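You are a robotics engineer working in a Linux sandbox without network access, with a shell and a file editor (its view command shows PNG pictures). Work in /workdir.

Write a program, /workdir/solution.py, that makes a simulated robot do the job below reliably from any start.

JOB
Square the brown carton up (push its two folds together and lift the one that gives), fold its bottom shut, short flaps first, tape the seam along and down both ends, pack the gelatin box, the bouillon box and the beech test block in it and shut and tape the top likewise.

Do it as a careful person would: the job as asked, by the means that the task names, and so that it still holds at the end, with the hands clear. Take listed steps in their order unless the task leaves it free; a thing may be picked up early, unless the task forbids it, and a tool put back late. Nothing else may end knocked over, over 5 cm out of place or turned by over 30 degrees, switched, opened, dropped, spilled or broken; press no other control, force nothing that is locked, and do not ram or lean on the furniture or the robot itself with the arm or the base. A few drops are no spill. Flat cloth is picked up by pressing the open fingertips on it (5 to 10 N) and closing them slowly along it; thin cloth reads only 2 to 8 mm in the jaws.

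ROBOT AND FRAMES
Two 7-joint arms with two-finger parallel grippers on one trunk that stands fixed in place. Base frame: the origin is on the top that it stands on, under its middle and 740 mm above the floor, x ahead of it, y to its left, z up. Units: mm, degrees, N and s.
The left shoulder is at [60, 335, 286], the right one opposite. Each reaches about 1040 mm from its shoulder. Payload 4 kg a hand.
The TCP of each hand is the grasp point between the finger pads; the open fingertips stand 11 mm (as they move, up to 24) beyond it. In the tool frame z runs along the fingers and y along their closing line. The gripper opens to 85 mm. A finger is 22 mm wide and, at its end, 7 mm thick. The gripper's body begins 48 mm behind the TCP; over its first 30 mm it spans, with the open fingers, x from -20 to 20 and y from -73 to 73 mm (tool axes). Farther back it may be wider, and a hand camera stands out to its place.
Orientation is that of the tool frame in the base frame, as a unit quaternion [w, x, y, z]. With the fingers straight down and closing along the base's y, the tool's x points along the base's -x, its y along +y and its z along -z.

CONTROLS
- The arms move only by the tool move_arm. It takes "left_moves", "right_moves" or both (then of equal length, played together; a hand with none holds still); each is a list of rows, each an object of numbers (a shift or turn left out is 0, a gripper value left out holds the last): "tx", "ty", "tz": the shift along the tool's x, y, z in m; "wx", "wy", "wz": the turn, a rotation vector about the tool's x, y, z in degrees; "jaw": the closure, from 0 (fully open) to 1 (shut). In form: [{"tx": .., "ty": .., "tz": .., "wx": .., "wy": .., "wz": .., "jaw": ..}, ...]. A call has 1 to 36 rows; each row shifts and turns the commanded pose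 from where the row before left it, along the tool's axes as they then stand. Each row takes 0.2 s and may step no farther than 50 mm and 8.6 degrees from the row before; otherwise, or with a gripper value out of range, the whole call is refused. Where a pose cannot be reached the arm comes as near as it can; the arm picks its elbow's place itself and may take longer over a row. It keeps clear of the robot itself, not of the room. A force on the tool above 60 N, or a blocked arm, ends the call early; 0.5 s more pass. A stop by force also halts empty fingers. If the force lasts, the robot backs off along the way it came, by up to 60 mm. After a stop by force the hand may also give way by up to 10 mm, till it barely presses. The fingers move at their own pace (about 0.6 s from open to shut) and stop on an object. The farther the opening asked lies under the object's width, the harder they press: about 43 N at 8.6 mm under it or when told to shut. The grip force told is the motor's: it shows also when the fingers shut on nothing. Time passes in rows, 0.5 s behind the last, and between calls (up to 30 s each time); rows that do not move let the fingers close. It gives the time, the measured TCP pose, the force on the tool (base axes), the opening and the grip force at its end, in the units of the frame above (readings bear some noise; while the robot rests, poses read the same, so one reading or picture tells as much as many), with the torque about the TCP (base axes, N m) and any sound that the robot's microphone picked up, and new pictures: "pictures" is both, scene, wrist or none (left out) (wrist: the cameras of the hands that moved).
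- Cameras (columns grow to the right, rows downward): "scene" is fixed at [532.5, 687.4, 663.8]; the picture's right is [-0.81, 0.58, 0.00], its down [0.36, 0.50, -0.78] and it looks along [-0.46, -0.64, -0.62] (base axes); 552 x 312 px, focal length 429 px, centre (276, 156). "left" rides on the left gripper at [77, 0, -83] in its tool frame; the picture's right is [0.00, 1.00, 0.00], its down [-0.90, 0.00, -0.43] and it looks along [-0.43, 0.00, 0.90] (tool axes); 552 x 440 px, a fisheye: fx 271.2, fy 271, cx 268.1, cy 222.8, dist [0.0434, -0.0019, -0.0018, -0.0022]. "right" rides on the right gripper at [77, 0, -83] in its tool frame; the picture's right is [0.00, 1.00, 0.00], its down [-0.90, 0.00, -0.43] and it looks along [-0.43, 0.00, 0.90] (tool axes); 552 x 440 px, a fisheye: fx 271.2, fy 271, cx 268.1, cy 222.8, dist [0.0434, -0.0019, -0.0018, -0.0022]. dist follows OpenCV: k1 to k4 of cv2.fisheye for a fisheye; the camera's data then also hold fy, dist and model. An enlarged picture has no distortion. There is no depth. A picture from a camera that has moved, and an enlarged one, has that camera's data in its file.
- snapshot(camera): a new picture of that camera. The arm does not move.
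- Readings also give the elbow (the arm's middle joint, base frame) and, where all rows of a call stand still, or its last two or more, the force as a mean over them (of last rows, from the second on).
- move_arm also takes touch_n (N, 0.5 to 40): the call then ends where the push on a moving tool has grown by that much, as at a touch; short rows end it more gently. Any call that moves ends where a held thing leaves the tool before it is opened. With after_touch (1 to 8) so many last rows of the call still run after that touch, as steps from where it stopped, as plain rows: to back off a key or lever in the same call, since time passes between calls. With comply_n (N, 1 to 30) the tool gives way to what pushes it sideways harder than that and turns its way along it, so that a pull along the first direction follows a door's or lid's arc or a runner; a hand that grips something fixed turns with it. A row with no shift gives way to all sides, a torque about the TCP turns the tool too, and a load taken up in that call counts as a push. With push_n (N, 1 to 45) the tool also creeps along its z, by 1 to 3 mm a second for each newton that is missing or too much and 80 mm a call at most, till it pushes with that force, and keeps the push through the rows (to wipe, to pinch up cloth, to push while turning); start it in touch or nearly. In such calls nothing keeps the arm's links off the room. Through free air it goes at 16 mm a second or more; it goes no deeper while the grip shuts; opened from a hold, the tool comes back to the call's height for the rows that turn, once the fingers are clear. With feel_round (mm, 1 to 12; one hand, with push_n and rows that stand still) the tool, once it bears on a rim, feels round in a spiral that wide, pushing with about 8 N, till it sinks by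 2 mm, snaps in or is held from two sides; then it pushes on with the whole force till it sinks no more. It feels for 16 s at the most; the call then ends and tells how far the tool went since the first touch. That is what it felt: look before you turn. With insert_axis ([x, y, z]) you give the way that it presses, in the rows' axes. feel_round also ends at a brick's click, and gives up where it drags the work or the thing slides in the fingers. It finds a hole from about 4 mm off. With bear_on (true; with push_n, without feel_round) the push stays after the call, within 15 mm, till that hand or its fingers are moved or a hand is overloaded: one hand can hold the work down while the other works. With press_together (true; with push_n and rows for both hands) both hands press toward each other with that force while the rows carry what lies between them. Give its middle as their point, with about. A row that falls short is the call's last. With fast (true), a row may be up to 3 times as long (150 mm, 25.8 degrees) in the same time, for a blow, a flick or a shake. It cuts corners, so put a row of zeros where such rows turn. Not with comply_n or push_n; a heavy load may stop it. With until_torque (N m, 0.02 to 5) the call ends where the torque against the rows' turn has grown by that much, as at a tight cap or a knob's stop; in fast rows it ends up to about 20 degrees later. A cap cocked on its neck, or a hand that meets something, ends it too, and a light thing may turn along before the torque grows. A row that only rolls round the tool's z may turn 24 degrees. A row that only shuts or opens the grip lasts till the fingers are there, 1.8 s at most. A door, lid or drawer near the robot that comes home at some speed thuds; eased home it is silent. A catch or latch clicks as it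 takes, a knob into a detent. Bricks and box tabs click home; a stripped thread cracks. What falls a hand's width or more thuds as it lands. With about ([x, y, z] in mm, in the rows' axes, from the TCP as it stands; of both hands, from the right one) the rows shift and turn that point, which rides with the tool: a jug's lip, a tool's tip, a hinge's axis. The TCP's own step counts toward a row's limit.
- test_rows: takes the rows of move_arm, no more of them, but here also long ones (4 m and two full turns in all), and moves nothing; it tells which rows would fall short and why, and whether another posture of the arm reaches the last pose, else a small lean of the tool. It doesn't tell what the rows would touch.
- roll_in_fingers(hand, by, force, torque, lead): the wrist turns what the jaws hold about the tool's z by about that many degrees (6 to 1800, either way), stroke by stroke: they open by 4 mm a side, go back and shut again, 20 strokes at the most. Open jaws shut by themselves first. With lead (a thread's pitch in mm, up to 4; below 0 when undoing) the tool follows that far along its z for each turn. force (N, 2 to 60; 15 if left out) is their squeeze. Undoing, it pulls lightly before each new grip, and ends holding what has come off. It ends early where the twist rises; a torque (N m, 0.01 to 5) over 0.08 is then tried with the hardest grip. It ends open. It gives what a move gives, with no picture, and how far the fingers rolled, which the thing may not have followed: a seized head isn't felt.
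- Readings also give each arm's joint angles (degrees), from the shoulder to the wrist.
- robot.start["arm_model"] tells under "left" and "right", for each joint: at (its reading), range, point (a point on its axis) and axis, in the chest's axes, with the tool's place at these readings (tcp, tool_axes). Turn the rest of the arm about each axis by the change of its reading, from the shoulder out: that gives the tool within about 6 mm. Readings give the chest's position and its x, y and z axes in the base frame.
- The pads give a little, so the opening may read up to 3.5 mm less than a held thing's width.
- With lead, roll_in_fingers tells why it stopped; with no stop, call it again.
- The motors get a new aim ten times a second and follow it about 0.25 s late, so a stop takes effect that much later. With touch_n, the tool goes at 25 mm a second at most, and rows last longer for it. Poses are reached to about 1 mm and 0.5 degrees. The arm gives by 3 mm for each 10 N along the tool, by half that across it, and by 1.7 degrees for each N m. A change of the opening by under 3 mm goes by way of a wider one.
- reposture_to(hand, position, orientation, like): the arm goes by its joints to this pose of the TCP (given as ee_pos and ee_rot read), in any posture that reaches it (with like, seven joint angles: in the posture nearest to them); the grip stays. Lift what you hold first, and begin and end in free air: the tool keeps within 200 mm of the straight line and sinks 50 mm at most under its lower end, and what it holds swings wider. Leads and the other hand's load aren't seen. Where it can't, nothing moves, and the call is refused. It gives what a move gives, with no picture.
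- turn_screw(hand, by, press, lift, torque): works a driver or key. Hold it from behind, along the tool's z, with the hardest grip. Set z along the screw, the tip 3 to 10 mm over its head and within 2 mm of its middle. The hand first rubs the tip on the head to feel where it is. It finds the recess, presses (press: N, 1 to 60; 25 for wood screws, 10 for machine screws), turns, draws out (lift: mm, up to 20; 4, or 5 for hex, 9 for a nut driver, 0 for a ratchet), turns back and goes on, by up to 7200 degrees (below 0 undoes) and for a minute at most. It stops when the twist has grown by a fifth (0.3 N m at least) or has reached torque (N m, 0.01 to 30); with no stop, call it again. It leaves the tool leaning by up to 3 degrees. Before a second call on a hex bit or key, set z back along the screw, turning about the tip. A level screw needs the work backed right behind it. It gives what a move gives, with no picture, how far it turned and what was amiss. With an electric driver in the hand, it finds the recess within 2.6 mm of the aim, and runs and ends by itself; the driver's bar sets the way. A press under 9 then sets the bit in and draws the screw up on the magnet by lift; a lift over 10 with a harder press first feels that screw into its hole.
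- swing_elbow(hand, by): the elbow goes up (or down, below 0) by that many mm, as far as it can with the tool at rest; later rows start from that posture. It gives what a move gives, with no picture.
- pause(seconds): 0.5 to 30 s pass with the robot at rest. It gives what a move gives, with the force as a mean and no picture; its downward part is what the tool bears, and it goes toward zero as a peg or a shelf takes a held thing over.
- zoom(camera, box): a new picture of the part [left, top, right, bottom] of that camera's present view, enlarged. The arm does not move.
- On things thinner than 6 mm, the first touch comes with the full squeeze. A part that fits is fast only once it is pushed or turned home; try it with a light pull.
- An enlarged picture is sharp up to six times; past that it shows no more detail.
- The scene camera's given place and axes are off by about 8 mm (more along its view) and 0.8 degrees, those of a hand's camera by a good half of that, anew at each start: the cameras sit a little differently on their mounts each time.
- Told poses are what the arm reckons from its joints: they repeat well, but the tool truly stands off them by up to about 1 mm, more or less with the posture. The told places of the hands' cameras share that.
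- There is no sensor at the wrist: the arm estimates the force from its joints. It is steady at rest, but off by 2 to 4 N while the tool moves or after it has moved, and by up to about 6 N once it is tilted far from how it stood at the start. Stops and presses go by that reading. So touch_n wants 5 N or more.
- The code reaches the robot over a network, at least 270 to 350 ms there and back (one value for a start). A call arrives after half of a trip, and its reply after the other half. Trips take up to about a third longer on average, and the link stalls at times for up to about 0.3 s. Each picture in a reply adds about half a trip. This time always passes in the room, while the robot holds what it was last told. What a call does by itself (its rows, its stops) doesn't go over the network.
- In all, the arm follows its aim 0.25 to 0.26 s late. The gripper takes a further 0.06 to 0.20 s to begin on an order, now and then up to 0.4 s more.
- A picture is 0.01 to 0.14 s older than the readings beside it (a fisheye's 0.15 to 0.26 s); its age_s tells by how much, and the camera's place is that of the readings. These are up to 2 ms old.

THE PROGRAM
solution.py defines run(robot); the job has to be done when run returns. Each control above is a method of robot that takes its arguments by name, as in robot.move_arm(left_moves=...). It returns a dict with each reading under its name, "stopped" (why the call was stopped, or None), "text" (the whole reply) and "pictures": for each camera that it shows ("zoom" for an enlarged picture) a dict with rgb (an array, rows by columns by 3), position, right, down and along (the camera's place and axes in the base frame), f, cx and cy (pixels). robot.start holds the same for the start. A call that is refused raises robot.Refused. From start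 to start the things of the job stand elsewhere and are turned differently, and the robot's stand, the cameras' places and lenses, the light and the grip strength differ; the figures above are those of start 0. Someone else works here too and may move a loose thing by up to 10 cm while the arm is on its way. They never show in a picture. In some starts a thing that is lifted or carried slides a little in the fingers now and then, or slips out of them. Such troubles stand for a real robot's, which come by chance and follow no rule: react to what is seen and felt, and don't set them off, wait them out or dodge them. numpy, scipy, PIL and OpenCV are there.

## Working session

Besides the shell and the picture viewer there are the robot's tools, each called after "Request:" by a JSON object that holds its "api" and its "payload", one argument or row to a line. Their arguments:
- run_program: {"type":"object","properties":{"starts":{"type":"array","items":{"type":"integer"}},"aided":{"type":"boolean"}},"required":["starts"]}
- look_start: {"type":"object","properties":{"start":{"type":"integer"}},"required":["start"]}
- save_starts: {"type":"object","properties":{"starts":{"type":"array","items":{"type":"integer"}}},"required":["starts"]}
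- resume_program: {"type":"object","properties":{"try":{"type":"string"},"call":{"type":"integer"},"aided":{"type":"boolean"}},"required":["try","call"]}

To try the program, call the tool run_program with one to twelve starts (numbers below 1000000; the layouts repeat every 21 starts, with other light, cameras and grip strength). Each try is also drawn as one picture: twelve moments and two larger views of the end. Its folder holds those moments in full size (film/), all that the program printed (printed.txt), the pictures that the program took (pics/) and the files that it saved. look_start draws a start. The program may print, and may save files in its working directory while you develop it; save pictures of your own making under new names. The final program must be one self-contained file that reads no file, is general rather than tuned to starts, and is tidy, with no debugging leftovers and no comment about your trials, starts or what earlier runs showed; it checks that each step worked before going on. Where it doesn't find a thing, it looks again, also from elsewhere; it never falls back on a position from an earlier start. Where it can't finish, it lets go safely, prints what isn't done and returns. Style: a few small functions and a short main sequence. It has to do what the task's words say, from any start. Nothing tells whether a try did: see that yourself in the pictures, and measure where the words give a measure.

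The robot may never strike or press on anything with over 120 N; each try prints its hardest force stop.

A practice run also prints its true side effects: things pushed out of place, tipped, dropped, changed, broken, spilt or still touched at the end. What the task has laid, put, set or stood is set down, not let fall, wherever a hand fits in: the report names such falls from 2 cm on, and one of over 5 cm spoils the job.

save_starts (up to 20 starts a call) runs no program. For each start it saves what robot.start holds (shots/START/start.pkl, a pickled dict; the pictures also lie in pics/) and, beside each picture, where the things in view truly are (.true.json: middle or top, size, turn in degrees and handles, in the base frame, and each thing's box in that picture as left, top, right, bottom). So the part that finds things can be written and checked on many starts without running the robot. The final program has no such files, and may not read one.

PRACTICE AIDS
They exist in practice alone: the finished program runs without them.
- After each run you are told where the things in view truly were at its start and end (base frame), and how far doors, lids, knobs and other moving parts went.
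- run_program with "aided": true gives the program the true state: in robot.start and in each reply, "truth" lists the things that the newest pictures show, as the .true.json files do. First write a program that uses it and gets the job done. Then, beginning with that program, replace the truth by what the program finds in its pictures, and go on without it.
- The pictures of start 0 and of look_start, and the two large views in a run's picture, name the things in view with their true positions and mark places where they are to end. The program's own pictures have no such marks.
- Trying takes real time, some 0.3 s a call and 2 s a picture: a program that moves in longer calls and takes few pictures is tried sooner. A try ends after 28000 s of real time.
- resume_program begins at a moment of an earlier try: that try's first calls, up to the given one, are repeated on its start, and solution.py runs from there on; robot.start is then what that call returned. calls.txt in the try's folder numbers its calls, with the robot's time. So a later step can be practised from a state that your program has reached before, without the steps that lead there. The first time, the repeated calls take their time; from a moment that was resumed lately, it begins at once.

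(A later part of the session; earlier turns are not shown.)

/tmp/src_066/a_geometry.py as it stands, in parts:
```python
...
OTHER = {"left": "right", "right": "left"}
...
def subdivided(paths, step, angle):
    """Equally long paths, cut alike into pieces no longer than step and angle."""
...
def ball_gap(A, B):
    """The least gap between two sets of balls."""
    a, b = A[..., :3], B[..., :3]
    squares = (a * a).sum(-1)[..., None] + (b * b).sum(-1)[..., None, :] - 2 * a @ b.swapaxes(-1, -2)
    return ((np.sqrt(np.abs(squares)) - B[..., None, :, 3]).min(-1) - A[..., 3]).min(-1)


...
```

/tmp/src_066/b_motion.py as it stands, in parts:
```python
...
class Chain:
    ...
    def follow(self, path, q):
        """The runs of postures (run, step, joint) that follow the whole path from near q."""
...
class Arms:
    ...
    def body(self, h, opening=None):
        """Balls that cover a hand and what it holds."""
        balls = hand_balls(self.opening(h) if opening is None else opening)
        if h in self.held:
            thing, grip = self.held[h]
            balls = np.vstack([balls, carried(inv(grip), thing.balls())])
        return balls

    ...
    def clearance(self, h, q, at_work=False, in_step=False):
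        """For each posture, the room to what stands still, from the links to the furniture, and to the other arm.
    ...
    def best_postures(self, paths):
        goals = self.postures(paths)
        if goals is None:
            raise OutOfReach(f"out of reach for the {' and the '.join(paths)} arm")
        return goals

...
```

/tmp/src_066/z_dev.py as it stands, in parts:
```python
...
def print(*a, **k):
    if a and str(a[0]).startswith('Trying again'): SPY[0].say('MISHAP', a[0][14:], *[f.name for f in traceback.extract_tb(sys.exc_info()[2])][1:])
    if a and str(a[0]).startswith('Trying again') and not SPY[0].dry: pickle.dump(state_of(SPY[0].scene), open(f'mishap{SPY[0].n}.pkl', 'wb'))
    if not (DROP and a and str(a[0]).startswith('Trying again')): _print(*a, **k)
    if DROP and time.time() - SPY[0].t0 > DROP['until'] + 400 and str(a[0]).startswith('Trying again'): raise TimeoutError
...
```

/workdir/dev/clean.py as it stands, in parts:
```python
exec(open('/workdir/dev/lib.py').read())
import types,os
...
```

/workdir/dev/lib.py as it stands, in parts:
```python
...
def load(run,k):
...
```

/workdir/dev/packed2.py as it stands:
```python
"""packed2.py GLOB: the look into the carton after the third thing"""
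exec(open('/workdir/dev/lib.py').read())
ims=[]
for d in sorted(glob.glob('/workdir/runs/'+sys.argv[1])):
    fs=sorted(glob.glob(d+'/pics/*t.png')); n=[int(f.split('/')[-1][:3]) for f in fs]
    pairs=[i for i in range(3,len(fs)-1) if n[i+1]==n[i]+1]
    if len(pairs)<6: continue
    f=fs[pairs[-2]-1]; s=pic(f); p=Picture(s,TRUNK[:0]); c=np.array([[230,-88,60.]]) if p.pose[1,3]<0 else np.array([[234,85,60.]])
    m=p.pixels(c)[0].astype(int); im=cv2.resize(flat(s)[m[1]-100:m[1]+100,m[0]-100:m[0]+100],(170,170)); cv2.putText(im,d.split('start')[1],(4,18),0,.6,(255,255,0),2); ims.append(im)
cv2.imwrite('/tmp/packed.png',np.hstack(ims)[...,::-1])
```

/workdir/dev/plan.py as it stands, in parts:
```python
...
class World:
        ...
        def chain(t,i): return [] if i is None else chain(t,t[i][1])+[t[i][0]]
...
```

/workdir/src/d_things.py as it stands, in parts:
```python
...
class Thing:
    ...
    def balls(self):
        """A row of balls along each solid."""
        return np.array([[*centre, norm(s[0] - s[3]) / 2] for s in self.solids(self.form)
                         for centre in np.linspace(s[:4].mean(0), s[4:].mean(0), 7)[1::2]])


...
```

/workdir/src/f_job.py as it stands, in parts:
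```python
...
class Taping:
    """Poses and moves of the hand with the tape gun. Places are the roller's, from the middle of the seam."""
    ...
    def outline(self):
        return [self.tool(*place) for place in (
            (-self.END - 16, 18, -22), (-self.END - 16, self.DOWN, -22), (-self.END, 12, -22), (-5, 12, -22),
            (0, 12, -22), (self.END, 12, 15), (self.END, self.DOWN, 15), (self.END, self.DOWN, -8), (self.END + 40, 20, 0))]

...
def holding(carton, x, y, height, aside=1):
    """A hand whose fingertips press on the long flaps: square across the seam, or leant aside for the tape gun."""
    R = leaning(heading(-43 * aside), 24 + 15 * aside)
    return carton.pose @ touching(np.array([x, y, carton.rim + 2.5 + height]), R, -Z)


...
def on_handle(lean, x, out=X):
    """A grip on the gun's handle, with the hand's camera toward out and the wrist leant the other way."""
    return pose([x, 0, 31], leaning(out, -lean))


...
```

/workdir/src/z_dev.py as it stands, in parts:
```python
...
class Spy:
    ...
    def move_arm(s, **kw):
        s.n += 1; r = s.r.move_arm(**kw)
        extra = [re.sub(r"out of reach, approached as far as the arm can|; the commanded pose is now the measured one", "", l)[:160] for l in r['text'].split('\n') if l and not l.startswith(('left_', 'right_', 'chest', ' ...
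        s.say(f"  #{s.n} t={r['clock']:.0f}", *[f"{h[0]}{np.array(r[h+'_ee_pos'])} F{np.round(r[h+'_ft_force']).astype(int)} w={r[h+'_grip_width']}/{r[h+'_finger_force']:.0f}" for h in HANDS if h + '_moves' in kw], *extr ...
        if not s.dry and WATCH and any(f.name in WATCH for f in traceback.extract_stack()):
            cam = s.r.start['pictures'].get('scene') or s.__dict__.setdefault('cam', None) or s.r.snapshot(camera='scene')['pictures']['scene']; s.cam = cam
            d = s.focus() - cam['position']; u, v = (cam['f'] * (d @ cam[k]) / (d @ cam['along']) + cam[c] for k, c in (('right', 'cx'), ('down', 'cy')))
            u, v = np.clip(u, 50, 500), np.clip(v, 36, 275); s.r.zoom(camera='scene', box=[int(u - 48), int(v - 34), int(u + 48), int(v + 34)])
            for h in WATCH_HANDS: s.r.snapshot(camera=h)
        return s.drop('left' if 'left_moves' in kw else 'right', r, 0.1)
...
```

```bash
cd /workdir; cat > /tmp/e.py <<'EOF'
exec(open('/workdir/dev/lib.py').read())
for run,k,lean,x in eval(sys.argv[1]):
    sc=load(run,k); a=sc.arms; h=sc.gun_hand; o=OTHER[h]; c=sc.carton; a.held[h]=sc.gun,on_handle(lean,x); a.reply[h+'_grip_width']=22
    holds=[holding(c,*q) for q in 4*[(62,0,-6)]+5*[(15,-55,-5)]]; P=a.best_postures({h:Taping(sc,on_handle(lean,x)).outline(),o:holds}); out=[]
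    for tip in (0,7,13,18,25):
        t=Taping(sc,on_handle(lean+tip,x)); a.held[h]=sc.gun,t.grip; fine=subdivided([t.outline(),holds],40,10); r=[a.chain[q].follow(p,P[q][None]) for q,p in zip((h,o),fine)]
        if not len(r[0]): out.append(f'{tip}:no'); continue
        B=[a.chain[q].balls(w[0],a.body(q)) for q,w in zip((h,o),r)]; ch=a.chain[h]
        out.append(f'{tip}: play{np.minimum(r[0]-ch.low,ch.high-r[0]).min():.0f} arms{min(ball_gap(B[0][:,:12],B[1]).min(),ball_gap(B[1][:,:12],B[0]).min()):.0f} room{a.clearance(h,r[0][0],True,True).min():.0f}')
    print(run,k,*out,sep=' | ')
EOF
export OMP_NUM_THREADS=1; time (python3 /tmp/e.py "[('062_start86',10,58,-24),('062_start86',17,58,-24),('062_start77',10,45,8)]" > /tmp/a.txt 2>&1 & python3 /tmp/e.py "[('062_start67',10,45,24),('062_start67',17,45,24)]"; wait; cat /tmp/a.txt)
```

```text
062_start67 | 10 | 0: play20 arms124 room59 | 7: play19 arms124 room59 | 13: play8 arms124 room59 | 18:no | 25:no
062_start67 | 17 | 0: play1 arms123 room35 | 7:no | 13:no | 18:no | 25:no
062_start86 | 10 | 0: play11 arms40 room35 | 7: play14 arms29 room69 | 13: play6 arms18 room96 | 18: play8 arms9 room86 | 25: play12 arms-2 room75
062_start86 | 17 | 0: play12 arms28 room77 | 7: play15 arms24 room72 | 13: play13 arms20 room62 | 18: play10 arms11 room52 | 25: play6 arms-11 room27
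062_start77 | 10 | 0: play4 arms54 room75 | 7: play6 arms54 room84 | 13: play8 arms51 room82 | 18: play9 arms43 room70 | 25: play11 arms31 room55
real	0m2.584s
user	0m4.453s
sys	0m0.355s
```

```bash
cd /workdir; cat src/[a-y]*.py > solution.py; python3 -m py_compile solution.py; rm -rf /tmp/src_067; cp -r src /tmp/src_067; cp solution.py /tmp/final_067.py; grep -n -E "DROP|pickle|[^_]open\(|truth" solution.py; sed -n 1,20p solution.py
```

```text
"""Squares up a flat carton, tapes its bottom, packs three things in it and tapes its top.

Lengths are in mm, angles in degrees, forces in N. A pose is a 4 x 4 matrix in the base frame.
"""
import itertools
import re
from contextlib import suppress
from copy import copy
from functools import partial

import cv2
import numpy as np
from scipy.optimize import least_squares
from scipy.spatial.transform import Rotation

X, Y, Z = np.eye(3)
inv, norm = np.linalg.inv, np.linalg.norm
HANDS = ("left", "right")
OTHER = {"left": "right", "right": "left"}
SIDE = {"left": 1, "right": -1}
```

Request:
{"api": "run_program", "payload": {
  "starts": [97,99,100,101,102,103,104,105,106,111,119,128]
}}

```text
start 97: the program ran to its end; ended at 1670 s after 538 calls; force stops 0; side effects: none; picture: runs/067_start97/film.png
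truly, at the start (base frame, mm): brown carton middle [44.0, 157.0, 2.0], turned 135.0 degrees; gelatin box middle [83.0, -147.0, 15.0], turned 171.0 degrees; brown carton inside top [75.0, 189.0, 79.0], turned 135.0 degrees; bouillon box middle [156.0, -78.0, 16.0], turned 109.0 degrees; beech test block middle [344.0, 2.0, 18.0], turned -120.0 degrees; brown carton left bottom flap middle [129.0, 192.0, 8.0], turned to 0.0 degrees (shut 90.0, open 0.0)
truly, at the end (base frame, mm): brown carton middle [230.0, -168.0, 52.0], turned -179.0 degrees; brown carton front top flap middle [229.0, -130.0, 103.0], turned to 90.3 degrees (shut 90.0, open 0.0); blue drive gear middle [543.0, -469.0, 12.0], turned 155.0 degrees; brown carton left top flap middle [300.0, -91.0, 99.0], turned to 90.0 degrees (shut 90.0, open 0.0)
truly, parts that move: brown carton left bottom flap turns from 90 (shut) to 0 (open) degrees: 0 at the start, 0 to 162.4 on the way, 89.7 at the end; brown carton front bottom flap turns from 90 (shut) to 0 (open) degrees: 0 at the start, -0.1 to 90.3 on the way, 90 at the end; brown carton left wall turns from 90 (shut) to 0 (open) degrees: 2 at the start, 2 to 135 on the way, 87.8 at the end; brown carton left top flap turns from 90 (shut) to 0 (open) degrees: 0 at the start, 0 to 163.2 on the way, 90 at the end; brown carton back bottom flap turns from 90 (shut) to 0 (open) degrees: 0 at the start, 0 to 90.3 on the way, 90 at the end; brown carton front top flap turns from 90 (shut) to 0 (open) degrees: 0 at the start, -77.1 to 90.3 on the way, 90.3 at the end; brown carton back top flap turns from 90 (shut) to 0 (open) degrees: 0 at the start, -76.5 to 90.3 on the way, 90.2 at the end; brown carton back wall turns from 90 (shut) to 0 (open) degrees: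 178 at the start, 45 to 178 on the way, 92.2 at the end

start 99: the program ran to its end; ended at 1603 s after 534 calls; force stops 0; side effects: none; picture: runs/067_start99/film.png
truly, at the start (base frame, mm): brown carton middle [142.0, 80.0, 2.0], turned 90.0 degrees; gelatin box middle [152.0, -93.0, 15.0], turned -51.0 degrees; brown carton inside top [187.0, 80.0, 79.0], turned 90.0 degrees; bouillon box middle [252.0, -159.0, 16.0], turned 101.0 degrees; beech test block middle [145.0, -243.0, 18.0], turned 4.0 degrees; brown carton back bottom flap middle [231.0, 230.0, 11.0], turned to 0.0 degrees (shut 90.0, open 0.0); brown carton front bottom flap middle [231.0, 80.0, 2.0], turned to 0.0 degrees (shut 90.0, open 0.0); brown carton left bottom flap middle [227.0, 45.0, 8.0], turned to 0.0 degrees (shut 90.0, open 0.0); brown carton back wall middle [142.0, 230.0, 11.0], turned to 178.0 degrees (shut 90.0, open 0.0); brown carton left wall middle [142.0, 45.0, 8.0], turned to 2.0 degrees (shut 90.0, open 0.0)
truly, at the end (base frame, mm): brown carton middle [230.0, -167.0, 52.0], turned 177.0 degrees; brown carton front top flap middle [232.0, -128.0, 103.0], turned to 90.3 degrees (shut 90.0, open 0.0); brown carton left top flap middle [304.0, -95.0, 99.0], turned to 90.0 degrees (shut 90.0, open 0.0)
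truly, parts that move: brown carton back bottom flap turns from 90 (shut) to 0 (open) degrees: 0 at the start, 0 to 90.3 on the way, 90 at the end; brown carton front bottom flap turns from 90 (shut) to 0 (open) degrees: 0 at the start, -0.1 to 90.3 on the way, 90 at the end; brown carton left bottom flap turns from 90 (shut) to 0 (open) degrees: 0 at the start, 0 to 163.9 on the way, 89.7 at the end; brown carton back wall turns from 90 (shut) to 0 (open) degrees: 178 at the start, 45 to 178 on the way, 92.6 at the end; brown carton left wall turns from 90 (shut) to 0 (open) degrees: 2 at the start, 2 to 135 on the way, 87.4 at the end; brown carton back top flap turns from 90 (shut) to 0 (open) degrees: 0 at the start, -75.6 to 90.3 on the way, 90.1 at the end; brown carton front top flap turns from 90 (shut) to 0 (open) degrees: 0 at the start, -76.7 to 90.3 on the way, 90.3 at the end; brown carton left top flap turns from 90 (shut) to 0 (open) degrees: 0 at the start, 0 to 163.8 on the way, 90 at the end
Trying again: the fingers missed the beech test block.

start 100: the program ran to its end; ended at 1743 s after 596 calls; force stops 0; side effects: none; picture: runs/067_start100/film.png
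truly, at the start (base frame, mm): brown carton middle [140.0, 23.0, 2.0], turned 86.0 degrees; gelatin box middle [0.0, -206.0, 15.0], turned -84.0 degrees; brown carton inside top [185.0, 21.0, 79.0], turned 86.0 degrees; bouillon box middle [110.0, -172.0, 16.0], turned -171.0 degrees; beech test block middle [253.0, -210.0, 18.0], turned -85.0 degrees; brown carton left bottom flap middle [223.0, -17.0, 8.0], turned to 0.0 degrees (shut 90.0, open 0.0); brown carton front bottom flap middle [229.0, 18.0, 2.0], turned to 0.0 degrees (shut 90.0, open 0.0); brown carton left wall middle [138.0, -12.0, 8.0], turned to 2.0 degrees (shut 90.0, open 0.0); brown carton back bottom flap middle [238.0, 167.0, 11.0], turned to 0.0 degrees (shut 90.0, open 0.0); brown carton back wall middle [150.0, 173.0, 11.0], turned to 178.0 degrees (shut 90.0, open 0.0); brown carton left top flap middle [54.0, -7.0, 8.0], turned to 0.0 degrees (shut 90.0, open 0.0); brown carton front top flap middle [52.0, 29.0, 2.0], turned to 0.0 degrees (shut 90.0, open 0.0); brown carton back top flap middle [61.0, 178.0, 11.0], turned to 0.0 degrees (shut 90.0, open 0.0)
truly, at the end (base frame, mm): brown carton middle [228.0, -159.0, 52.0], turned 178.0 degrees; brown carton front top flap middle [230.0, -121.0, 103.0], turned to 90.3 degrees (shut 90.0, open 0.0); brown carton left top flap middle [302.0, -86.0, 99.0], turned to 90.0 degrees (shut 90.0, open 0.0)
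truly, parts that move: brown carton left bottom flap turns from 90 (shut) to 0 (open) degrees: 0 at the start, 0 to 164.6 on the way, 89.7 at the end; brown carton front bottom flap turns from 90 (shut) to 0 (open) degrees: 0 at the start, -0.1 to 90.3 on the way, 90 at the end; brown carton left wall turns from 90 (shut) to 0 (open) degrees: 2 at the start, 2 to 134.9 on the way, 88.1 at the end; brown carton back bottom flap turns from 90 (shut) to 0 (open) degrees: 0 at the start, 0 to 90.3 on the way, 90 at the end; brown carton back wall turns from 90 (shut) to 0 (open) degrees: 178 at the start, 45.1 to 178 on the way, 91.9 at the end; brown carton left top flap turns from 90 (shut) to 0 (open) degrees: 0 at the start, 0 to 161.7 on the way, 90 at the end; brown carton front top flap turns from 90 (shut) to 0 (open) degrees: 0 at the start, -76.8 to 90.3 on the way, 90.3 at the end; brown carton back top flap turns from 90 (shut) to 0 (open) degrees: 0 at the start, -75.4 to 90.3 on the way, 90.2 at the end
Trying again: the bouillon box left the fingers.
Trying again: the bouillon box left the fingers.

start 101: the program ran to its end; ended at 1547 s after 517 calls; force stops 0; side effects: none; picture: runs/067_start101/film.png
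truly, at the start (base frame, mm): brown carton middle [44.0, 157.0, 2.0], turned 135.0 degrees; gelatin box middle [98.0, -120.0, 15.0], turned -146.0 degrees; brown carton inside top [75.0, 189.0, 79.0], turned 135.0 degrees; bouillon box middle [217.0, 15.0, 16.0], turned 35.0 degrees; beech test block middle [313.0, 72.0, 18.0], turned -79.0 degrees; brown carton left bottom flap middle [129.0, 192.0, 8.0], turned to 0.0 degrees (shut 90.0, open 0.0); brown carton left wall middle [69.0, 132.0, 8.0], turned to 2.0 degrees (shut 90.0, open 0.0); brown carton front bottom flap middle [107.0, 220.0, 2.0], turned to 0.0 degrees (shut 90.0, open 0.0); brown carton left top flap middle [9.0, 72.0, 8.0], turned to 0.0 degrees (shut 90.0, open 0.0)
truly, at the end (base frame, mm): brown carton middle [225.0, -163.0, 52.0], turned 179.0 degrees; blue drive gear middle [542.0, -469.0, 12.0], turned 155.0 degrees; brown carton front top flap middle [225.0, -124.0, 103.0], turned to 90.3 degrees (shut 90.0, open 0.0); brown carton left top flap middle [297.0, -88.0, 99.0], turned to 90.0 degrees (shut 90.0, open 0.0)
truly, parts that move: brown carton left bottom flap turns from 90 (shut) to 0 (open) degrees: 0 at the start, 0 to 165.8 on the way, 89.7 at the end; brown carton left wall turns from 90 (shut) to 0 (open) degrees: 2 at the start, 2 to 135 on the way, 87.8 at the end; brown carton front bottom flap turns from 90 (shut) to 0 (open) degrees: 0 at the start, -0.1 to 90.3 on the way, 90 at the end; brown carton left top flap turns from 90 (shut) to 0 (open) degrees: 0 at the start, 0 to 162.8 on the way, 90 at the end; brown carton back bottom flap turns from 90 (shut) to 0 (open) degrees: 0 at the start, 0 to 90.3 on the way, 90 at the end; brown carton front top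 flap turns from 90 (shut) to 0 (open) degrees: 0 at the start, -77.4 to 90.3 on the way, 90.3 at the end; brown carton back top flap turns from 90 (shut) to 0 (open) degrees: 0 at the start, -75.8 to 90.3 on the way, 90.1 at the end; brown carton back wall turns from 90 (shut) to 0 (open) degrees: 178 at the start, 45 to 178 on the way, 92.2 at the end

start 102: the program ran to its end; ended at 1601 s after 536 calls; force stops 0; side effects: none; picture: runs/067_start102/film.png
truly, at the start (base frame, mm): brown carton middle [44.0, 157.0, 2.0], turned 135.0 degrees; gelatin box middle [133.0, -175.0, 15.0], turned 8.0 degrees; brown carton inside top [75.0, 189.0, 79.0], turned 135.0 degrees; bouillon box middle [279.0, -71.0, 16.0], turned -33.0 degrees; beech test block middle [132.0, -54.0, 18.0], turned 53.0 degrees; brown carton left bottom flap middle [129.0, 192.0, 8.0], turned to 0.0 degrees (shut 90.0, open 0.0)
truly, at the end (base frame, mm): brown carton middle [229.0, -167.0, 52.0], turned 180.0 degrees; brown carton front top flap middle [229.0, -128.0, 103.0], turned to 90.3 degrees (shut 90.0, open 0.0); blue drive gear middle [542.0, -469.0, 12.0], turned 155.0 degrees; brown carton left top flap middle [300.0, -91.0, 99.0], turned to 90.0 degrees (shut 90.0, open 0.0)
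truly, parts that move: brown carton left bottom flap turns from 90 (shut) to 0 (open) degrees: 0 at the start, 0 to 164 on the way, 89.8 at the end; brown carton front bottom flap turns from 90 (shut) to 0 (open) degrees: 0 at the start, -0.1 to 90.3 on the way, 90.1 at the end; brown carton left wall turns from 90 (shut) to 0 (open) degrees: 2 at the start, 2 to 135 on the way, 88 at the end; brown carton left top flap turns from 90 (shut) to 0 (open) degrees: 0 at the start, 0 to 162.2 on the way, 90 at the end; brown carton back bottom flap turns from 90 (shut) to 0 (open) degrees: 0 at the start, 0 to 90.3 on the way, 90 at the end; brown carton front top flap turns from 90 (shut) to 0 (open) degrees: 0 at the start, -77.5 to 90.3 on the way, 90.3 at the end; brown carton back top flap turns from 90 (shut) to 0 (open) degrees: 0 at the start, -76.1 to 90.4 on the way, 90.2 at the end; brown carton back wall turns from 90 (shut) to 0 (open) degrees: 178 at the start, 45 to 178 on the way, 92 at the end

start 103: the program ran to its end; ended at 1867 s after 592 calls; force stops 0; side effects: none; picture: runs/067_start103/film.png
truly, at the start (base frame, mm): brown carton middle [28.0, 149.0, 2.0], turned 140.0 degrees; gelatin box middle [92.0, -200.0, 15.0], turned -104.0 degrees; brown carton inside top [57.0, 183.0, 79.0], turned 140.0 degrees; bouillon box middle [175.0, 42.0, 16.0], turned 169.0 degrees; beech test block middle [331.0, -95.0, 18.0], turned 170.0 degrees; brown carton left bottom flap middle [110.0, 191.0, 8.0], turned to 0.0 degrees (shut 90.0, open 0.0); brown carton left wall middle [55.0, 126.0, 8.0], turned to 2.0 degrees (shut 90.0, open 0.0); brown carton front bottom flap middle [85.0, 217.0, 2.0], turned to 0.0 degrees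 (shut 90.0, open 0.0); brown carton left top flap middle [0.0, 61.0, 8.0], turned to 0.0 degrees (shut 90.0, open 0.0)
truly, at the end (base frame, mm): brown carton middle [231.0, -163.0, 52.0], turned 180.0 degrees; brown carton front top flap middle [231.0, -125.0, 103.0], turned to 90.3 degrees (shut 90.0, open 0.0); blue drive gear middle [543.0, -469.0, 12.0], turned 155.0 degrees; brown carton left top flap middle [301.0, -88.0, 99.0], turned to 90.0 degrees (shut 90.0, open 0.0)
truly, parts that move: brown carton left bottom flap turns from 90 (shut) to 0 (open) degrees: 0 at the start, 0 to 163.4 on the way, 89.7 at the end; brown carton left wall turns from 90 (shut) to 0 (open) degrees: 2 at the start, 2 to 135 on the way, 87.6 at the end; brown carton front bottom flap turns from 90 (shut) to 0 (open) degrees: 0 at the start, -0.2 to 90.3 on the way, 90 at the end; brown carton left top flap turns from 90 (shut) to 0 (open) degrees: 0 at the start, 0 to 162.7 on the way, 90 at the end; brown carton front top flap turns from 90 (shut) to 0 (open) degrees: 0 at the start, -75.9 to 90.3 on the way, 90.3 at the end; brown carton back top flap turns from 90 (shut) to 0 (open) degrees: 0 at the start, -75.5 to 90.3 on the way, 90.2 at the end; brown carton back wall turns from 90 (shut) to 0 (open) degrees: 178 at the start, 45 to 178 on the way, 92.4 at the end; brown carton back bottom flap turns from 90 (shut) to 0 (open) degrees: 0 at the start, 0 to 90.3 on the way, 90 at the end
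Trying again: the fingers missed the gelatin box.
Trying again: the beech test block left the fingers.

start 104: the program ran to its end; ended at 1559 s after 531 calls; force stops 0; side effects: none; picture: runs/067_start104/film.png
truly, at the start (base frame, mm): brown carton middle [44.0, 157.0, 2.0], turned 135.0 degrees; gelatin box middle [122.0, -173.0, 15.0], turned 144.0 degrees; brown carton inside top [75.0, 189.0, 79.0], turned 135.0 degrees; bouillon box middle [279.0, -61.0, 16.0], turned 139.0 degrees; beech test block middle [135.0, -57.0, 18.0], turned 40.0 degrees; brown carton left bottom flap middle [129.0, 192.0, 8.0], turned to 0.0 degrees (shut 90.0, open 0.0); brown carton left wall middle [69.0, 132.0, 8.0], turned to 2.0 degrees (shut 90.0, open 0.0); brown carton front bottom flap middle [107.0, 220.0, 2.0], turned to 0.0 degrees (shut 90.0, open 0.0)
truly, at the end (base frame, mm): brown carton middle [226.0, -164.0, 52.0], turned -179.0 degrees; blue drive gear middle [543.0, -469.0, 12.0], turned 155.0 degrees; brown carton front top flap middle [226.0, -126.0, 103.0], turned to 90.3 degrees (shut 90.0, open 0.0); brown carton left top flap middle [296.0, -87.0, 99.0], turned to 90.0 degrees (shut 90.0, open 0.0)
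truly, parts that move: brown carton left bottom flap turns from 90 (shut) to 0 (open) degrees: 0 at the start, 0 to 165.6 on the way, 89.7 at the end; brown carton left wall turns from 90 (shut) to 0 (open) degrees: 2 at the start, 2 to 135 on the way, 88 at the end; brown carton front bottom flap turns from 90 (shut) to 0 (open) degrees: 0 at the start, -0.1 to 90.3 on the way, 90 at the end; brown carton left top flap turns from 90 (shut) to 0 (open) degrees: 0 at the start, 0 to 162.4 on the way, 90 at the end; brown carton back bottom flap turns from 90 (shut) to 0 (open) degrees: 0 at the start, 0 to 90.3 on the way, 90 at the end; brown carton front top flap turns from 90 (shut) to 0 (open) degrees: 0 at the start, -77.1 to 90.3 on the way, 90.3 at the end; brown carton back top flap turns from 90 (shut) to 0 (open) degrees: 0 at the start, -75.4 to 90.3 on the way, 90.2 at the end; brown carton back wall turns from 90 (shut) to 0 (open) degrees: 178 at the start, 45 to 178 on the way, 92 at the end

start 105: the program ran to its end; ended at 1383 s after 476 calls; force stops 0; side effects: none; picture: runs/067_start105/film.png
truly, at the start (base frame, mm): brown carton middle [142.0, 80.0, 2.0], turned 90.0 degrees; gelatin box middle [57.0, -193.0, 15.0], turned -5.0 degrees; brown carton inside top [187.0, 80.0, 79.0], turned 90.0 degrees; bouillon box middle [163.0, -244.0, 16.0], turned 6.0 degrees; beech test block middle [262.0, -197.0, 18.0], turned 138.0 degrees; brown carton front bottom flap middle [231.0, 80.0, 2.0], turned to 0.0 degrees (shut 90.0, open 0.0); brown carton back bottom flap middle [231.0, 230.0, 11.0], turned to 0.0 degrees (shut 90.0, open 0.0); brown carton left bottom flap middle [227.0, 45.0, 8.0], turned to 0.0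 degrees (shut 90.0, open 0.0); brown carton left wall middle [142.0, 45.0, 8.0], turned to 2.0 degrees (shut 90.0, open 0.0); brown carton back wall middle [142.0, 230.0, 11.0], turned to 178.0 degrees (shut 90.0, open 0.0)
truly, at the end (base frame, mm): brown carton middle [231.0, -164.0, 52.0], turned 179.0 degrees; brown carton front top flap middle [232.0, -126.0, 103.0], turned to 90.3 degrees (shut 90.0, open 0.0); brown carton left top flap middle [303.0, -90.0, 99.0], turned to 90.0 degrees (shut 90.0, open 0.0)
truly, parts that move: brown carton front bottom flap turns from 90 (shut) to 0 (open) degrees: 0 at the start, -0.1 to 90.3 on the way, 90 at the end; brown carton back bottom flap turns from 90 (shut) to 0 (open) degrees: 0 at the start, 0 to 90.3 on the way, 90 at the end; brown carton left bottom flap turns from 90 (shut) to 0 (open) degrees: 0 at the start, 0 to 166.5 on the way, 89.7 at the end; brown carton left wall turns from 90 (shut) to 0 (open) degrees: 2 at the start, 2 to 135 on the way, 87.8 at the end; brown carton back wall turns from 90 (shut) to 0 (open) degrees: 178 at the start, 45 to 178 on the way, 92.2 at the end; brown carton back top flap turns from 90 (shut) to 0 (open) degrees: 0 at the start, -76.7 to 90.3 on the way, 90.2 at the end; brown carton front top flap turns from 90 (shut) to 0 (open) degrees: 0 at the start, -77.2 to 90.3 on the way, 90.3 at the end; brown carton left top flap turns from 90 (shut) to 0 (open) degrees: 0 at the start, 0 to 162.6 on the way, 90 at the end

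start 106: the program ran to its end; ended at 1464 s after 508 calls; force stops 0; side effects: none; picture: runs/067_start106/film.png
truly, at the start (base frame, mm): brown carton middle [142.0, 80.0, 2.0], turned 90.0 degrees; gelatin box middle [6.0, -207.0, 15.0], turned 13.0 degrees; brown carton inside top [187.0, 80.0, 79.0], turned 90.0 degrees; bouillon box middle [242.0, -248.0, 16.0], turned -101.0 degrees; beech test block middle [165.0, -89.0, 18.0], turned -133.0 degrees; brown carton front bottom flap middle [231.0, 80.0, 2.0], turned to 0.0 degrees (shut 90.0, open 0.0); brown carton left bottom flap middle [227.0, 45.0, 8.0], turned to 0.0 degrees (shut 90.0, open 0.0); brown carton back bottom flap middle [231.0, 230.0, 11.0], turned to 0.0 degrees (shut 90.0, open 0.0); brown carton left wall middle [142.0, 45.0, 8.0], turned to 2.0 degrees (shut 90.0, open 0.0); brown carton back wall middle [142.0, 230.0, 11.0], turned to 178.0 degrees (shut 90.0, open 0.0)
truly, at the end (base frame, mm): brown carton middle [234.0, -165.0, 52.0], turned -178.0 degrees; brown carton front top flap middle [233.0, -127.0, 103.0], turned to 90.3 degrees (shut 90.0, open 0.0); brown carton left top flap middle [303.0, -88.0, 99.0], turned to 90.0 degrees (shut 90.0, open 0.0)
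truly, parts that move: brown carton front bottom flap turns from 90 (shut) to 0 (open) degrees: 0 at the start, -0.1 to 90.3 on the way, 90 at the end; brown carton left bottom flap turns from 90 (shut) to 0 (open) degrees: 0 at the start, 0 to 168.8 on the way, 89.7 at the end; brown carton back bottom flap turns from 90 (shut) to 0 (open) degrees: 0 at the start, 0 to 90.3 on the way, 90 at the end; brown carton left wall turns from 90 (shut) to 0 (open) degrees: 2 at the start, 2 to 135 on the way, 88.1 at the end; brown carton back wall turns from 90 (shut) to 0 (open) degrees: 178 at the start, 45 to 178 on the way, 91.9 at the end; brown carton back top flap turns from 90 (shut) to 0 (open) degrees: 0 at the start, -74.7 to 90.3 on the way, 90.2 at the end; brown carton front top flap turns from 90 (shut) to 0 (open) degrees: 0 at the start, -77.3 to 90.3 on the way, 90.3 at the end; brown carton left top flap turns from 90 (shut) to 0 (open) degrees: 0 at the start, 0 to 161.8 on the way, 90 at the end

start 111: the program ran to its end; ended at 2488 s after 800 calls; force stops 0; side effects: none; picture: runs/067_start111/film.png
truly, at the start (base frame, mm): brown carton middle [142.0, 80.0, 2.0], turned 90.0 degrees; gelatin box middle [50.0, -135.0, 15.0], turned -3.0 degrees; brown carton inside top [187.0, 80.0, 79.0], turned 90.0 degrees; bouillon box middle [192.0, -244.0, 16.0], turned -69.0 degrees; beech test block middle [163.0, -70.0, 18.0], turned -13.0 degrees; brown carton back bottom flap middle [231.0, 230.0, 11.0], turned to 0.0 degrees (shut 90.0, open 0.0); brown carton front bottom flap middle [231.0, 80.0, 2.0], turned to 0.0 degrees (shut 90.0, open 0.0); brown carton left bottom flap middle [227.0, 45.0, 8.0], turned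 to 0.0 degrees (shut 90.0, open 0.0)
truly, at the end (base frame, mm): brown carton middle [231.0, -179.0, 52.0], turned -180.0 degrees; brown carton front top flap middle [231.0, -141.0, 103.0], turned to 90.3 degrees (shut 90.0, open 0.0); brown carton left top flap middle [302.0, -103.0, 99.0], turned to 90.0 degrees (shut 90.0, open 0.0)
truly, parts that move: brown carton back bottom flap turns from 90 (shut) to 0 (open) degrees: 0 at the start, 0 to 90.3 on the way, 90 at the end; brown carton front bottom flap turns from 90 (shut) to 0 (open) degrees: 0 at the start, -0.1 to 90.3 on the way, 90 at the end; brown carton left bottom flap turns from 90 (shut) to 0 (open) degrees: 0 at the start, 0 to 164.1 on the way, 89.7 at the end; brown carton back wall turns from 90 (shut) to 0 (open) degrees: 178 at the start, 45 to 178 on the way, 92 at the end; brown carton left wall turns from 90 (shut) to 0 (open) degrees: 2 at the start, 2 to 135 on the way, 88 at the end; brown carton back top flap turns from 90 (shut) to 0 (open) degrees: 0 at the start, -75.1 to 90.3 on the way, 90.2 at the end; brown carton front top flap turns from 90 (shut) to 0 (open) degrees: 0 at the start, -77 to 90.3 on the way, 90.3 at the end; brown carton left top flap turns from 90 (shut) to 0 (open) degrees: 0 at the start, 0 to 165.2 on the way, 90 at the end
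Trying again: the gelatin box left the fingers.
Trying again: the fingers missed the bouillon box.
Trying again: a move ended early (stopped in row 15 (left hand): the arm was blocked; the commanded pose is now the measured one).
Trying again: a move ended early (stopped in row 14 (left hand): the arm was blocked; the commanded pose is now the measured one).
Trying again: a move ended early (stopped in row 14 (left hand): the arm was blocked; the commanded pose is now the measured one).
Trying again: the bouillon box left the fingers.

start 119: the program ran to its end; ended at 1855 s after 631 calls; force stops 0; side effects: none; picture: runs/067_start119/film.png
truly, at the start (base frame, mm): brown carton middle [194.0, -36.0, 2.0], turned -97.0 degrees; gelatin box middle [201.0, 306.0, 15.0], turned 56.0 degrees; brown carton inside top [150.0, -30.0, 79.0], turned -97.0 degrees; bouillon box middle [180.0, 178.0, 16.0], turned 1.0 degrees; beech test block middle [13.0, 237.0, 18.0], turned -160.0 degrees; carton leaflet middle [484.0, 3.0, 133.0], turned -98.0 degrees; brown carton left top flap middle [283.0, -11.0, 8.0], turned to 0.0 degrees (shut 90.0, open 0.0); brown carton front top flap middle [283.0, -47.0, 2.0], turned to 0.0 degrees (shut 90.0, open 0.0); brown carton left wall middle [199.0, -1.0, 8.0], turned to 2.0 degrees (shut 90.0, open 0.0); brown carton back top flap middle [264.0, -196.0, 11.0], turned to 0.0 degrees (shut 90.0, open 0.0); brown carton left bottom flap middle [115.0, 10.0, 8.0], turned to 0.0 degrees (shut 90.0, open 0.0); brown carton back wall middle [176.0, -184.0, 11.0], turned to 178.0 degrees (shut 90.0, open 0.0); brown carton front bottom flap middle [106.0, -24.0, 2.0], turned to 0.0 degrees (shut 90.0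, open 0.0); brown carton back bottom flap middle [87.0, -173.0, 11.0], turned to 0.0 degrees (shut 90.0, open 0.0)
truly, at the end (base frame, mm): brown carton middle [309.0, 93.0, 52.0], turned -88.0 degrees; red tape gun middle [191.0, -482.0, 29.0], turned 7.0 degrees; brown carton front top flap middle [271.0, 92.0, 103.0], turned to 90.3 degrees (shut 90.0, open 0.0)
truly, parts that move: brown carton left top flap turns from 90 (shut) to 0 (open) degrees: 0 at the start, 0 to 164.2 on the way, 90 at the end; brown carton front top flap turns from 90 (shut) to 0 (open) degrees: 0 at the start, -74.8 to 90.3 on the way, 90.3 at the end; brown carton left wall turns from 90 (shut) to 0 (open) degrees: 2 at the start, 2 to 135 on the way, 87.7 at the end; brown carton back top flap turns from 90 (shut) to 0 (open) degrees: 0 at the start, -76.8 to 90.3 on the way, 90.3 at the end; brown carton left bottom flap turns from 90 (shut) to 0 (open) degrees: 0 at the start, 0 to 164.1 on the way, 89.7 at the end; brown carton back wall turns from 90 (shut) to 0 (open) degrees: 178 at the start, 45 to 178 on the way, 92.3 at the end; brown carton front bottom flap turns from 90 (shut) to 0 (open) degrees: 0 at the start, -0.8 to 90.3 on the way, 90 at the end; brown carton back bottom flap turns from 90 (shut) to 0 (open) degrees: 0 at the start, 0 to 90.3 on the way, 90 at the end
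Trying again: the gelatin box left the fingers.
Trying again: the roller does not bear on the carton.

start 128: the program ran to its end; ended at 3213 s after 1034 calls; force stops 0; side effects: none; picture: runs/067_start128/film.png
truly, at the start (base frame, mm): brown carton middle [164.0, -35.0, 2.0], turned -85.0 degrees; gelatin box middle [317.0, 240.0, 15.0], turned 72.0 degrees; brown carton inside top [120.0, -39.0, 79.0], turned -85.0 degrees; bouillon box middle [62.0, 139.0, 16.0], turned 95.0 degrees; beech test block middle [119.0, 230.0, 18.0], turned 38.0 degrees; carton leaflet middle [514.0, -5.0, 133.0], turned -89.0 degrees; brown carton front top flap middle [253.0, -27.0, 2.0], turned to 0.0 degrees (shut 90.0, open 0.0); brown carton left top flap middle [246.0, 8.0, 8.0], turned to 0.0 degrees (shut 90.0, open 0.0); brown carton back top flap middle [266.0, -176.0, 11.0], turned to 0.0 degrees (shut 90.0, open 0.0); brown carton left wall middle [161.0, 0.0, 8.0], turned to 2.0 degrees (shut 90.0, open 0.0); brown carton back wall middle [178.0, -184.0, 11.0], turned to 178.0 degrees (shut 90.0, open 0.0); brown carton left bottom flap middle [76.0, -8.0, 8.0], turned to 0.0 degrees (shut 90.0, open 0.0); brown carton front bottom flap middle [76.0, -43.0, 2.0], turned to 0.0 degrees (shut 90.0, open 0.0); brown carton back bottom flap middle [89.0, -192.0, 11.0], turned to 0.0 degrees (shut 90.0, open 0.0)
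truly, at the end (base frame, mm): brown carton middle [301.0, 106.0, 52.0], turned -85.0 degrees; brown carton left top flap middle [219.0, 170.0, 99.0], turned to 90.0 degrees (shut 90.0, open 0.0); brown carton left wall middle [215.0, 208.0, 52.0], turned to 88.2 degrees (shut 90.0, open 0.0); brown carton front top flap middle [263.0, 102.0, 103.0], turned to 90.1 degrees (shut 90.0, open 0.0)
truly, parts that move: brown carton front top flap turns from 90 (shut) to 0 (open) degrees: 0 at the start, -74.2 to 90.2 on the way, 90.1 at the end; brown carton left top flap turns from 90 (shut) to 0 (open) degrees: 0 at the start, 0 to 162.3 on the way, 90 at the end; brown carton back top flap turns from 90 (shut) to 0 (open) degrees: 0 at the start, -76.5 to 90.3 on the way, 90.3 at the end; brown carton left wall turns from 90 (shut) to 0 (open) degrees: 2 at the start, 2 to 135 on the way, 88.2 at the end; brown carton back wall turns from 90 (shut) to 0 (open) degrees: 178 at the start, 45 to 178 on the way, 91.8 at the end; brown carton left bottom flap turns from 90 (shut) to 0 (open) degrees: 0 at the start, 0 to 164 on the way, 89.7 at the end; brown carton front bottom flap turns from 90 (shut) to 0 (open) degrees: 0 at the start, -0.1 to 90.3 on the way, 90 at the end; brown carton back bottom flap turns from 90 (shut) to 0 (open) degrees: 0 at the start, 0 to 90.3 on the way, 90 at the end
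Trying again: the bouillon box left the fingers.
Trying again: the tape gun has slid in the fingers.
Trying again: the roller does not bear on the carton.
Trying again: the fingers missed the beech test block.
Trying again: the roller does not bear on the carton.
Trying again: the tape gun left the fingers.
Trying again: a move ended early (out of reach).
Trying again: the fingers missed the tape gun.
Trying again: the fingers missed the tape gun.
Trying again: the fingers missed the tape gun.
Gave up: the fingers missed the tape gun. Not done: tape the top.
```

```bash
cd /workdir; export OMP_NUM_THREADS=1; (timeout 50 python3 dev/ends2.py '067_*' 180 & timeout 50 python3 dev/packed2.py '067_*'; wait) 2>&1 | tail -n 30; cmp solution.py /tmp/final_067.py && cmp solution.py runs/067_start97/solution.py && echo same
```

```text
067_start128 incomplete
same
```

View /tmp/ends.png

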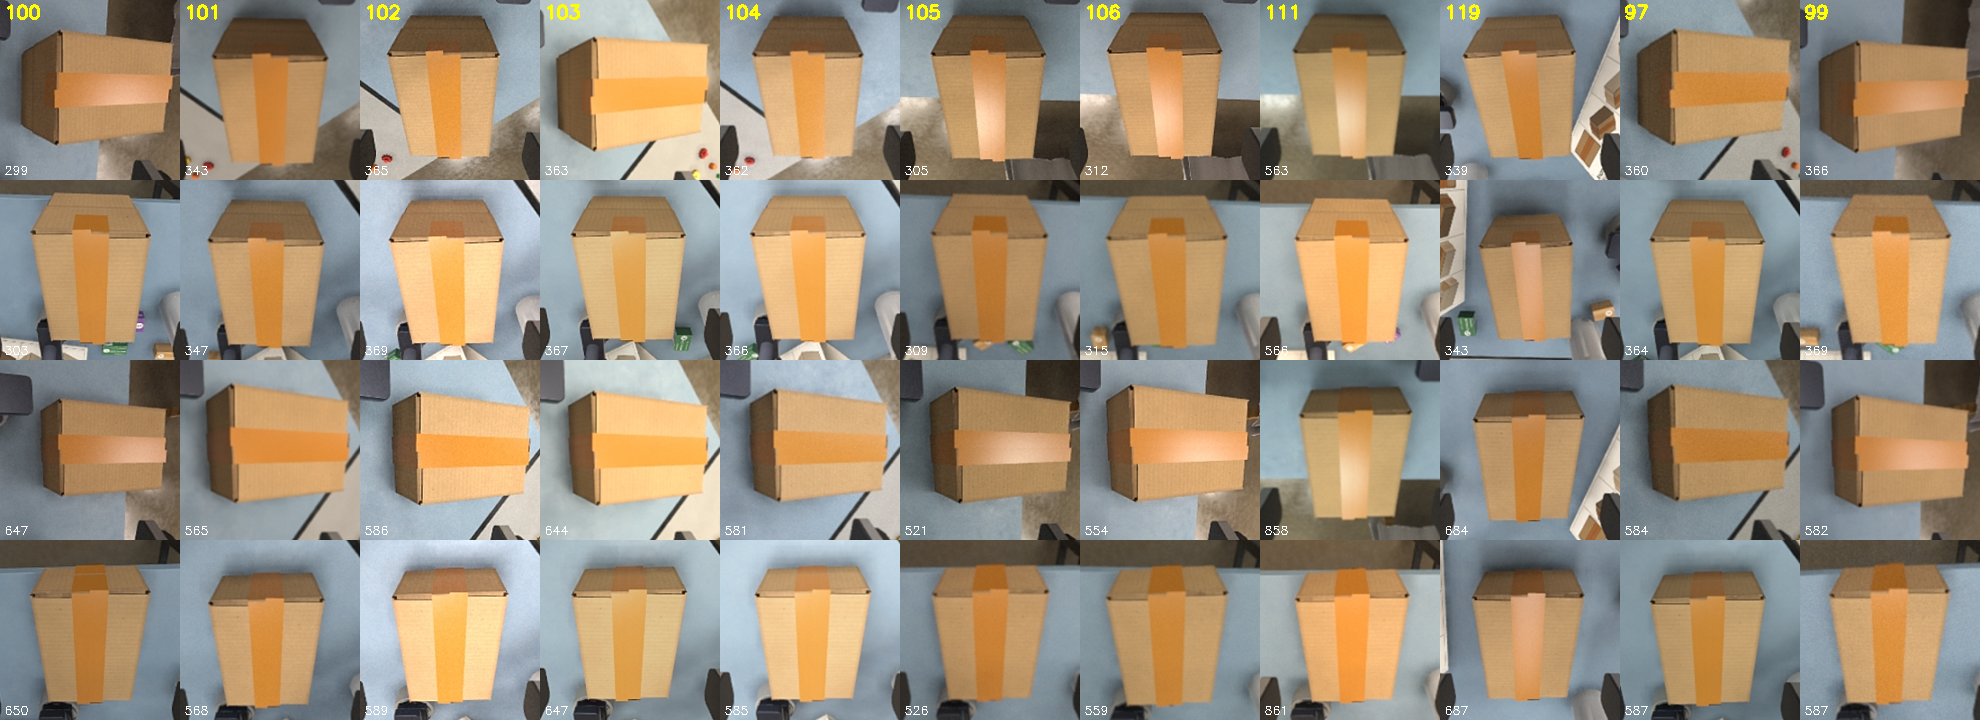

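View /tmp/packed.png

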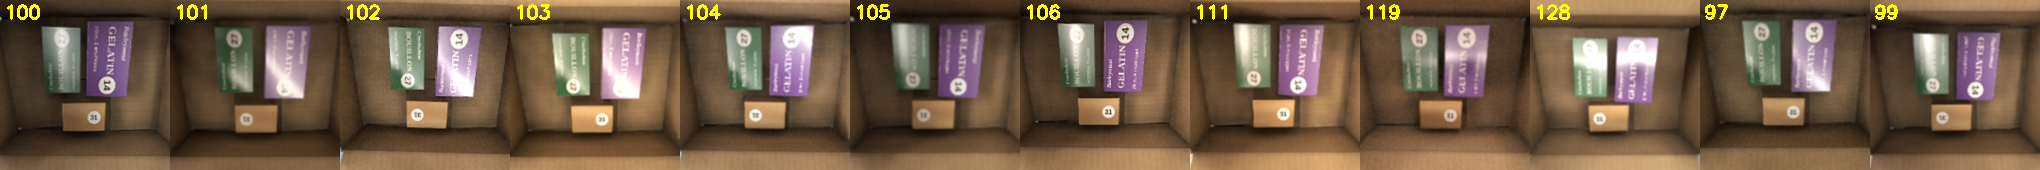

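View /workdir/runs/067_start128/film.png

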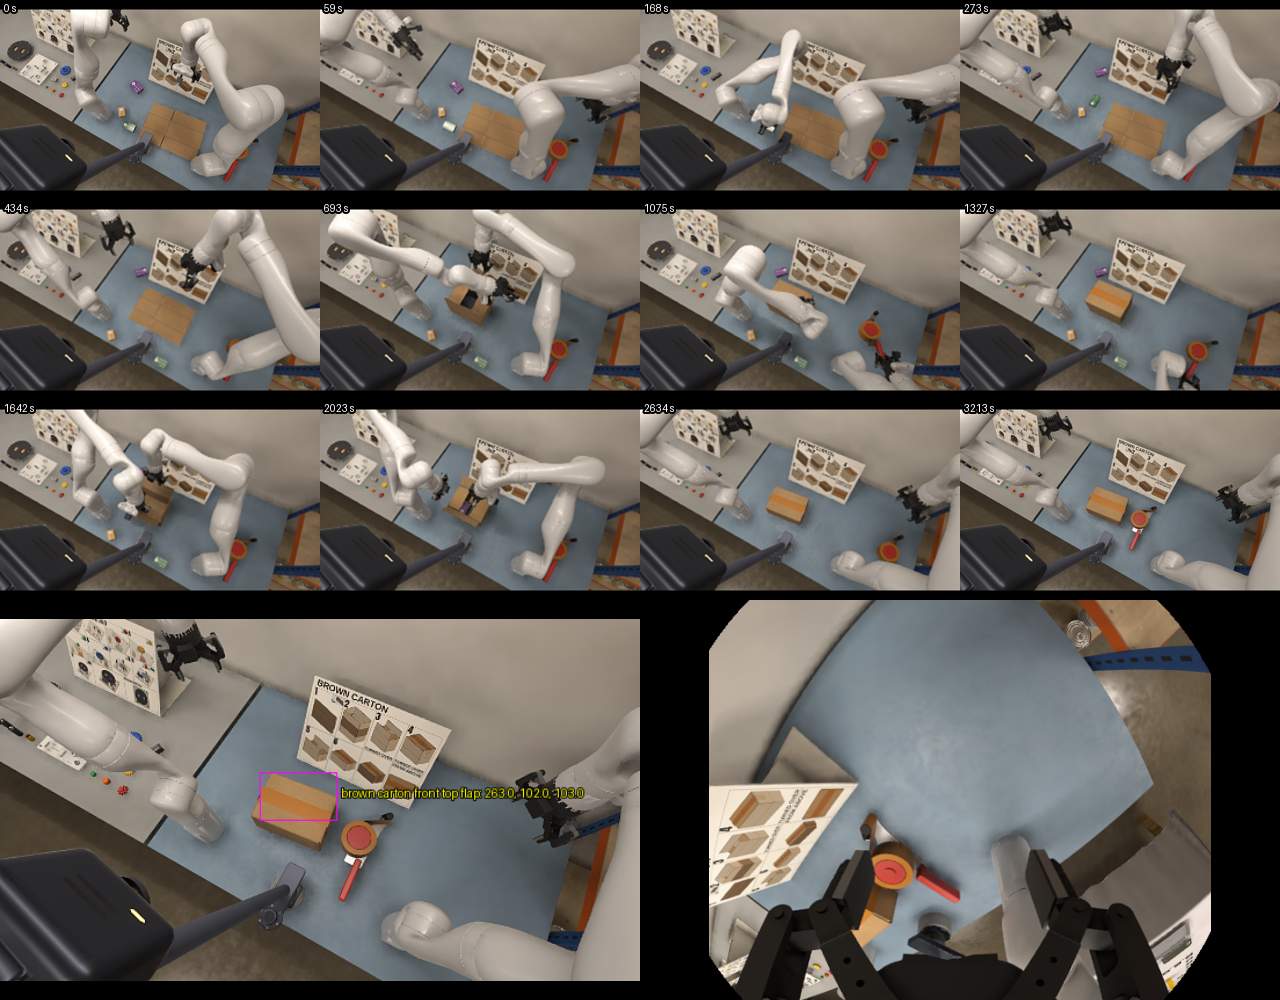

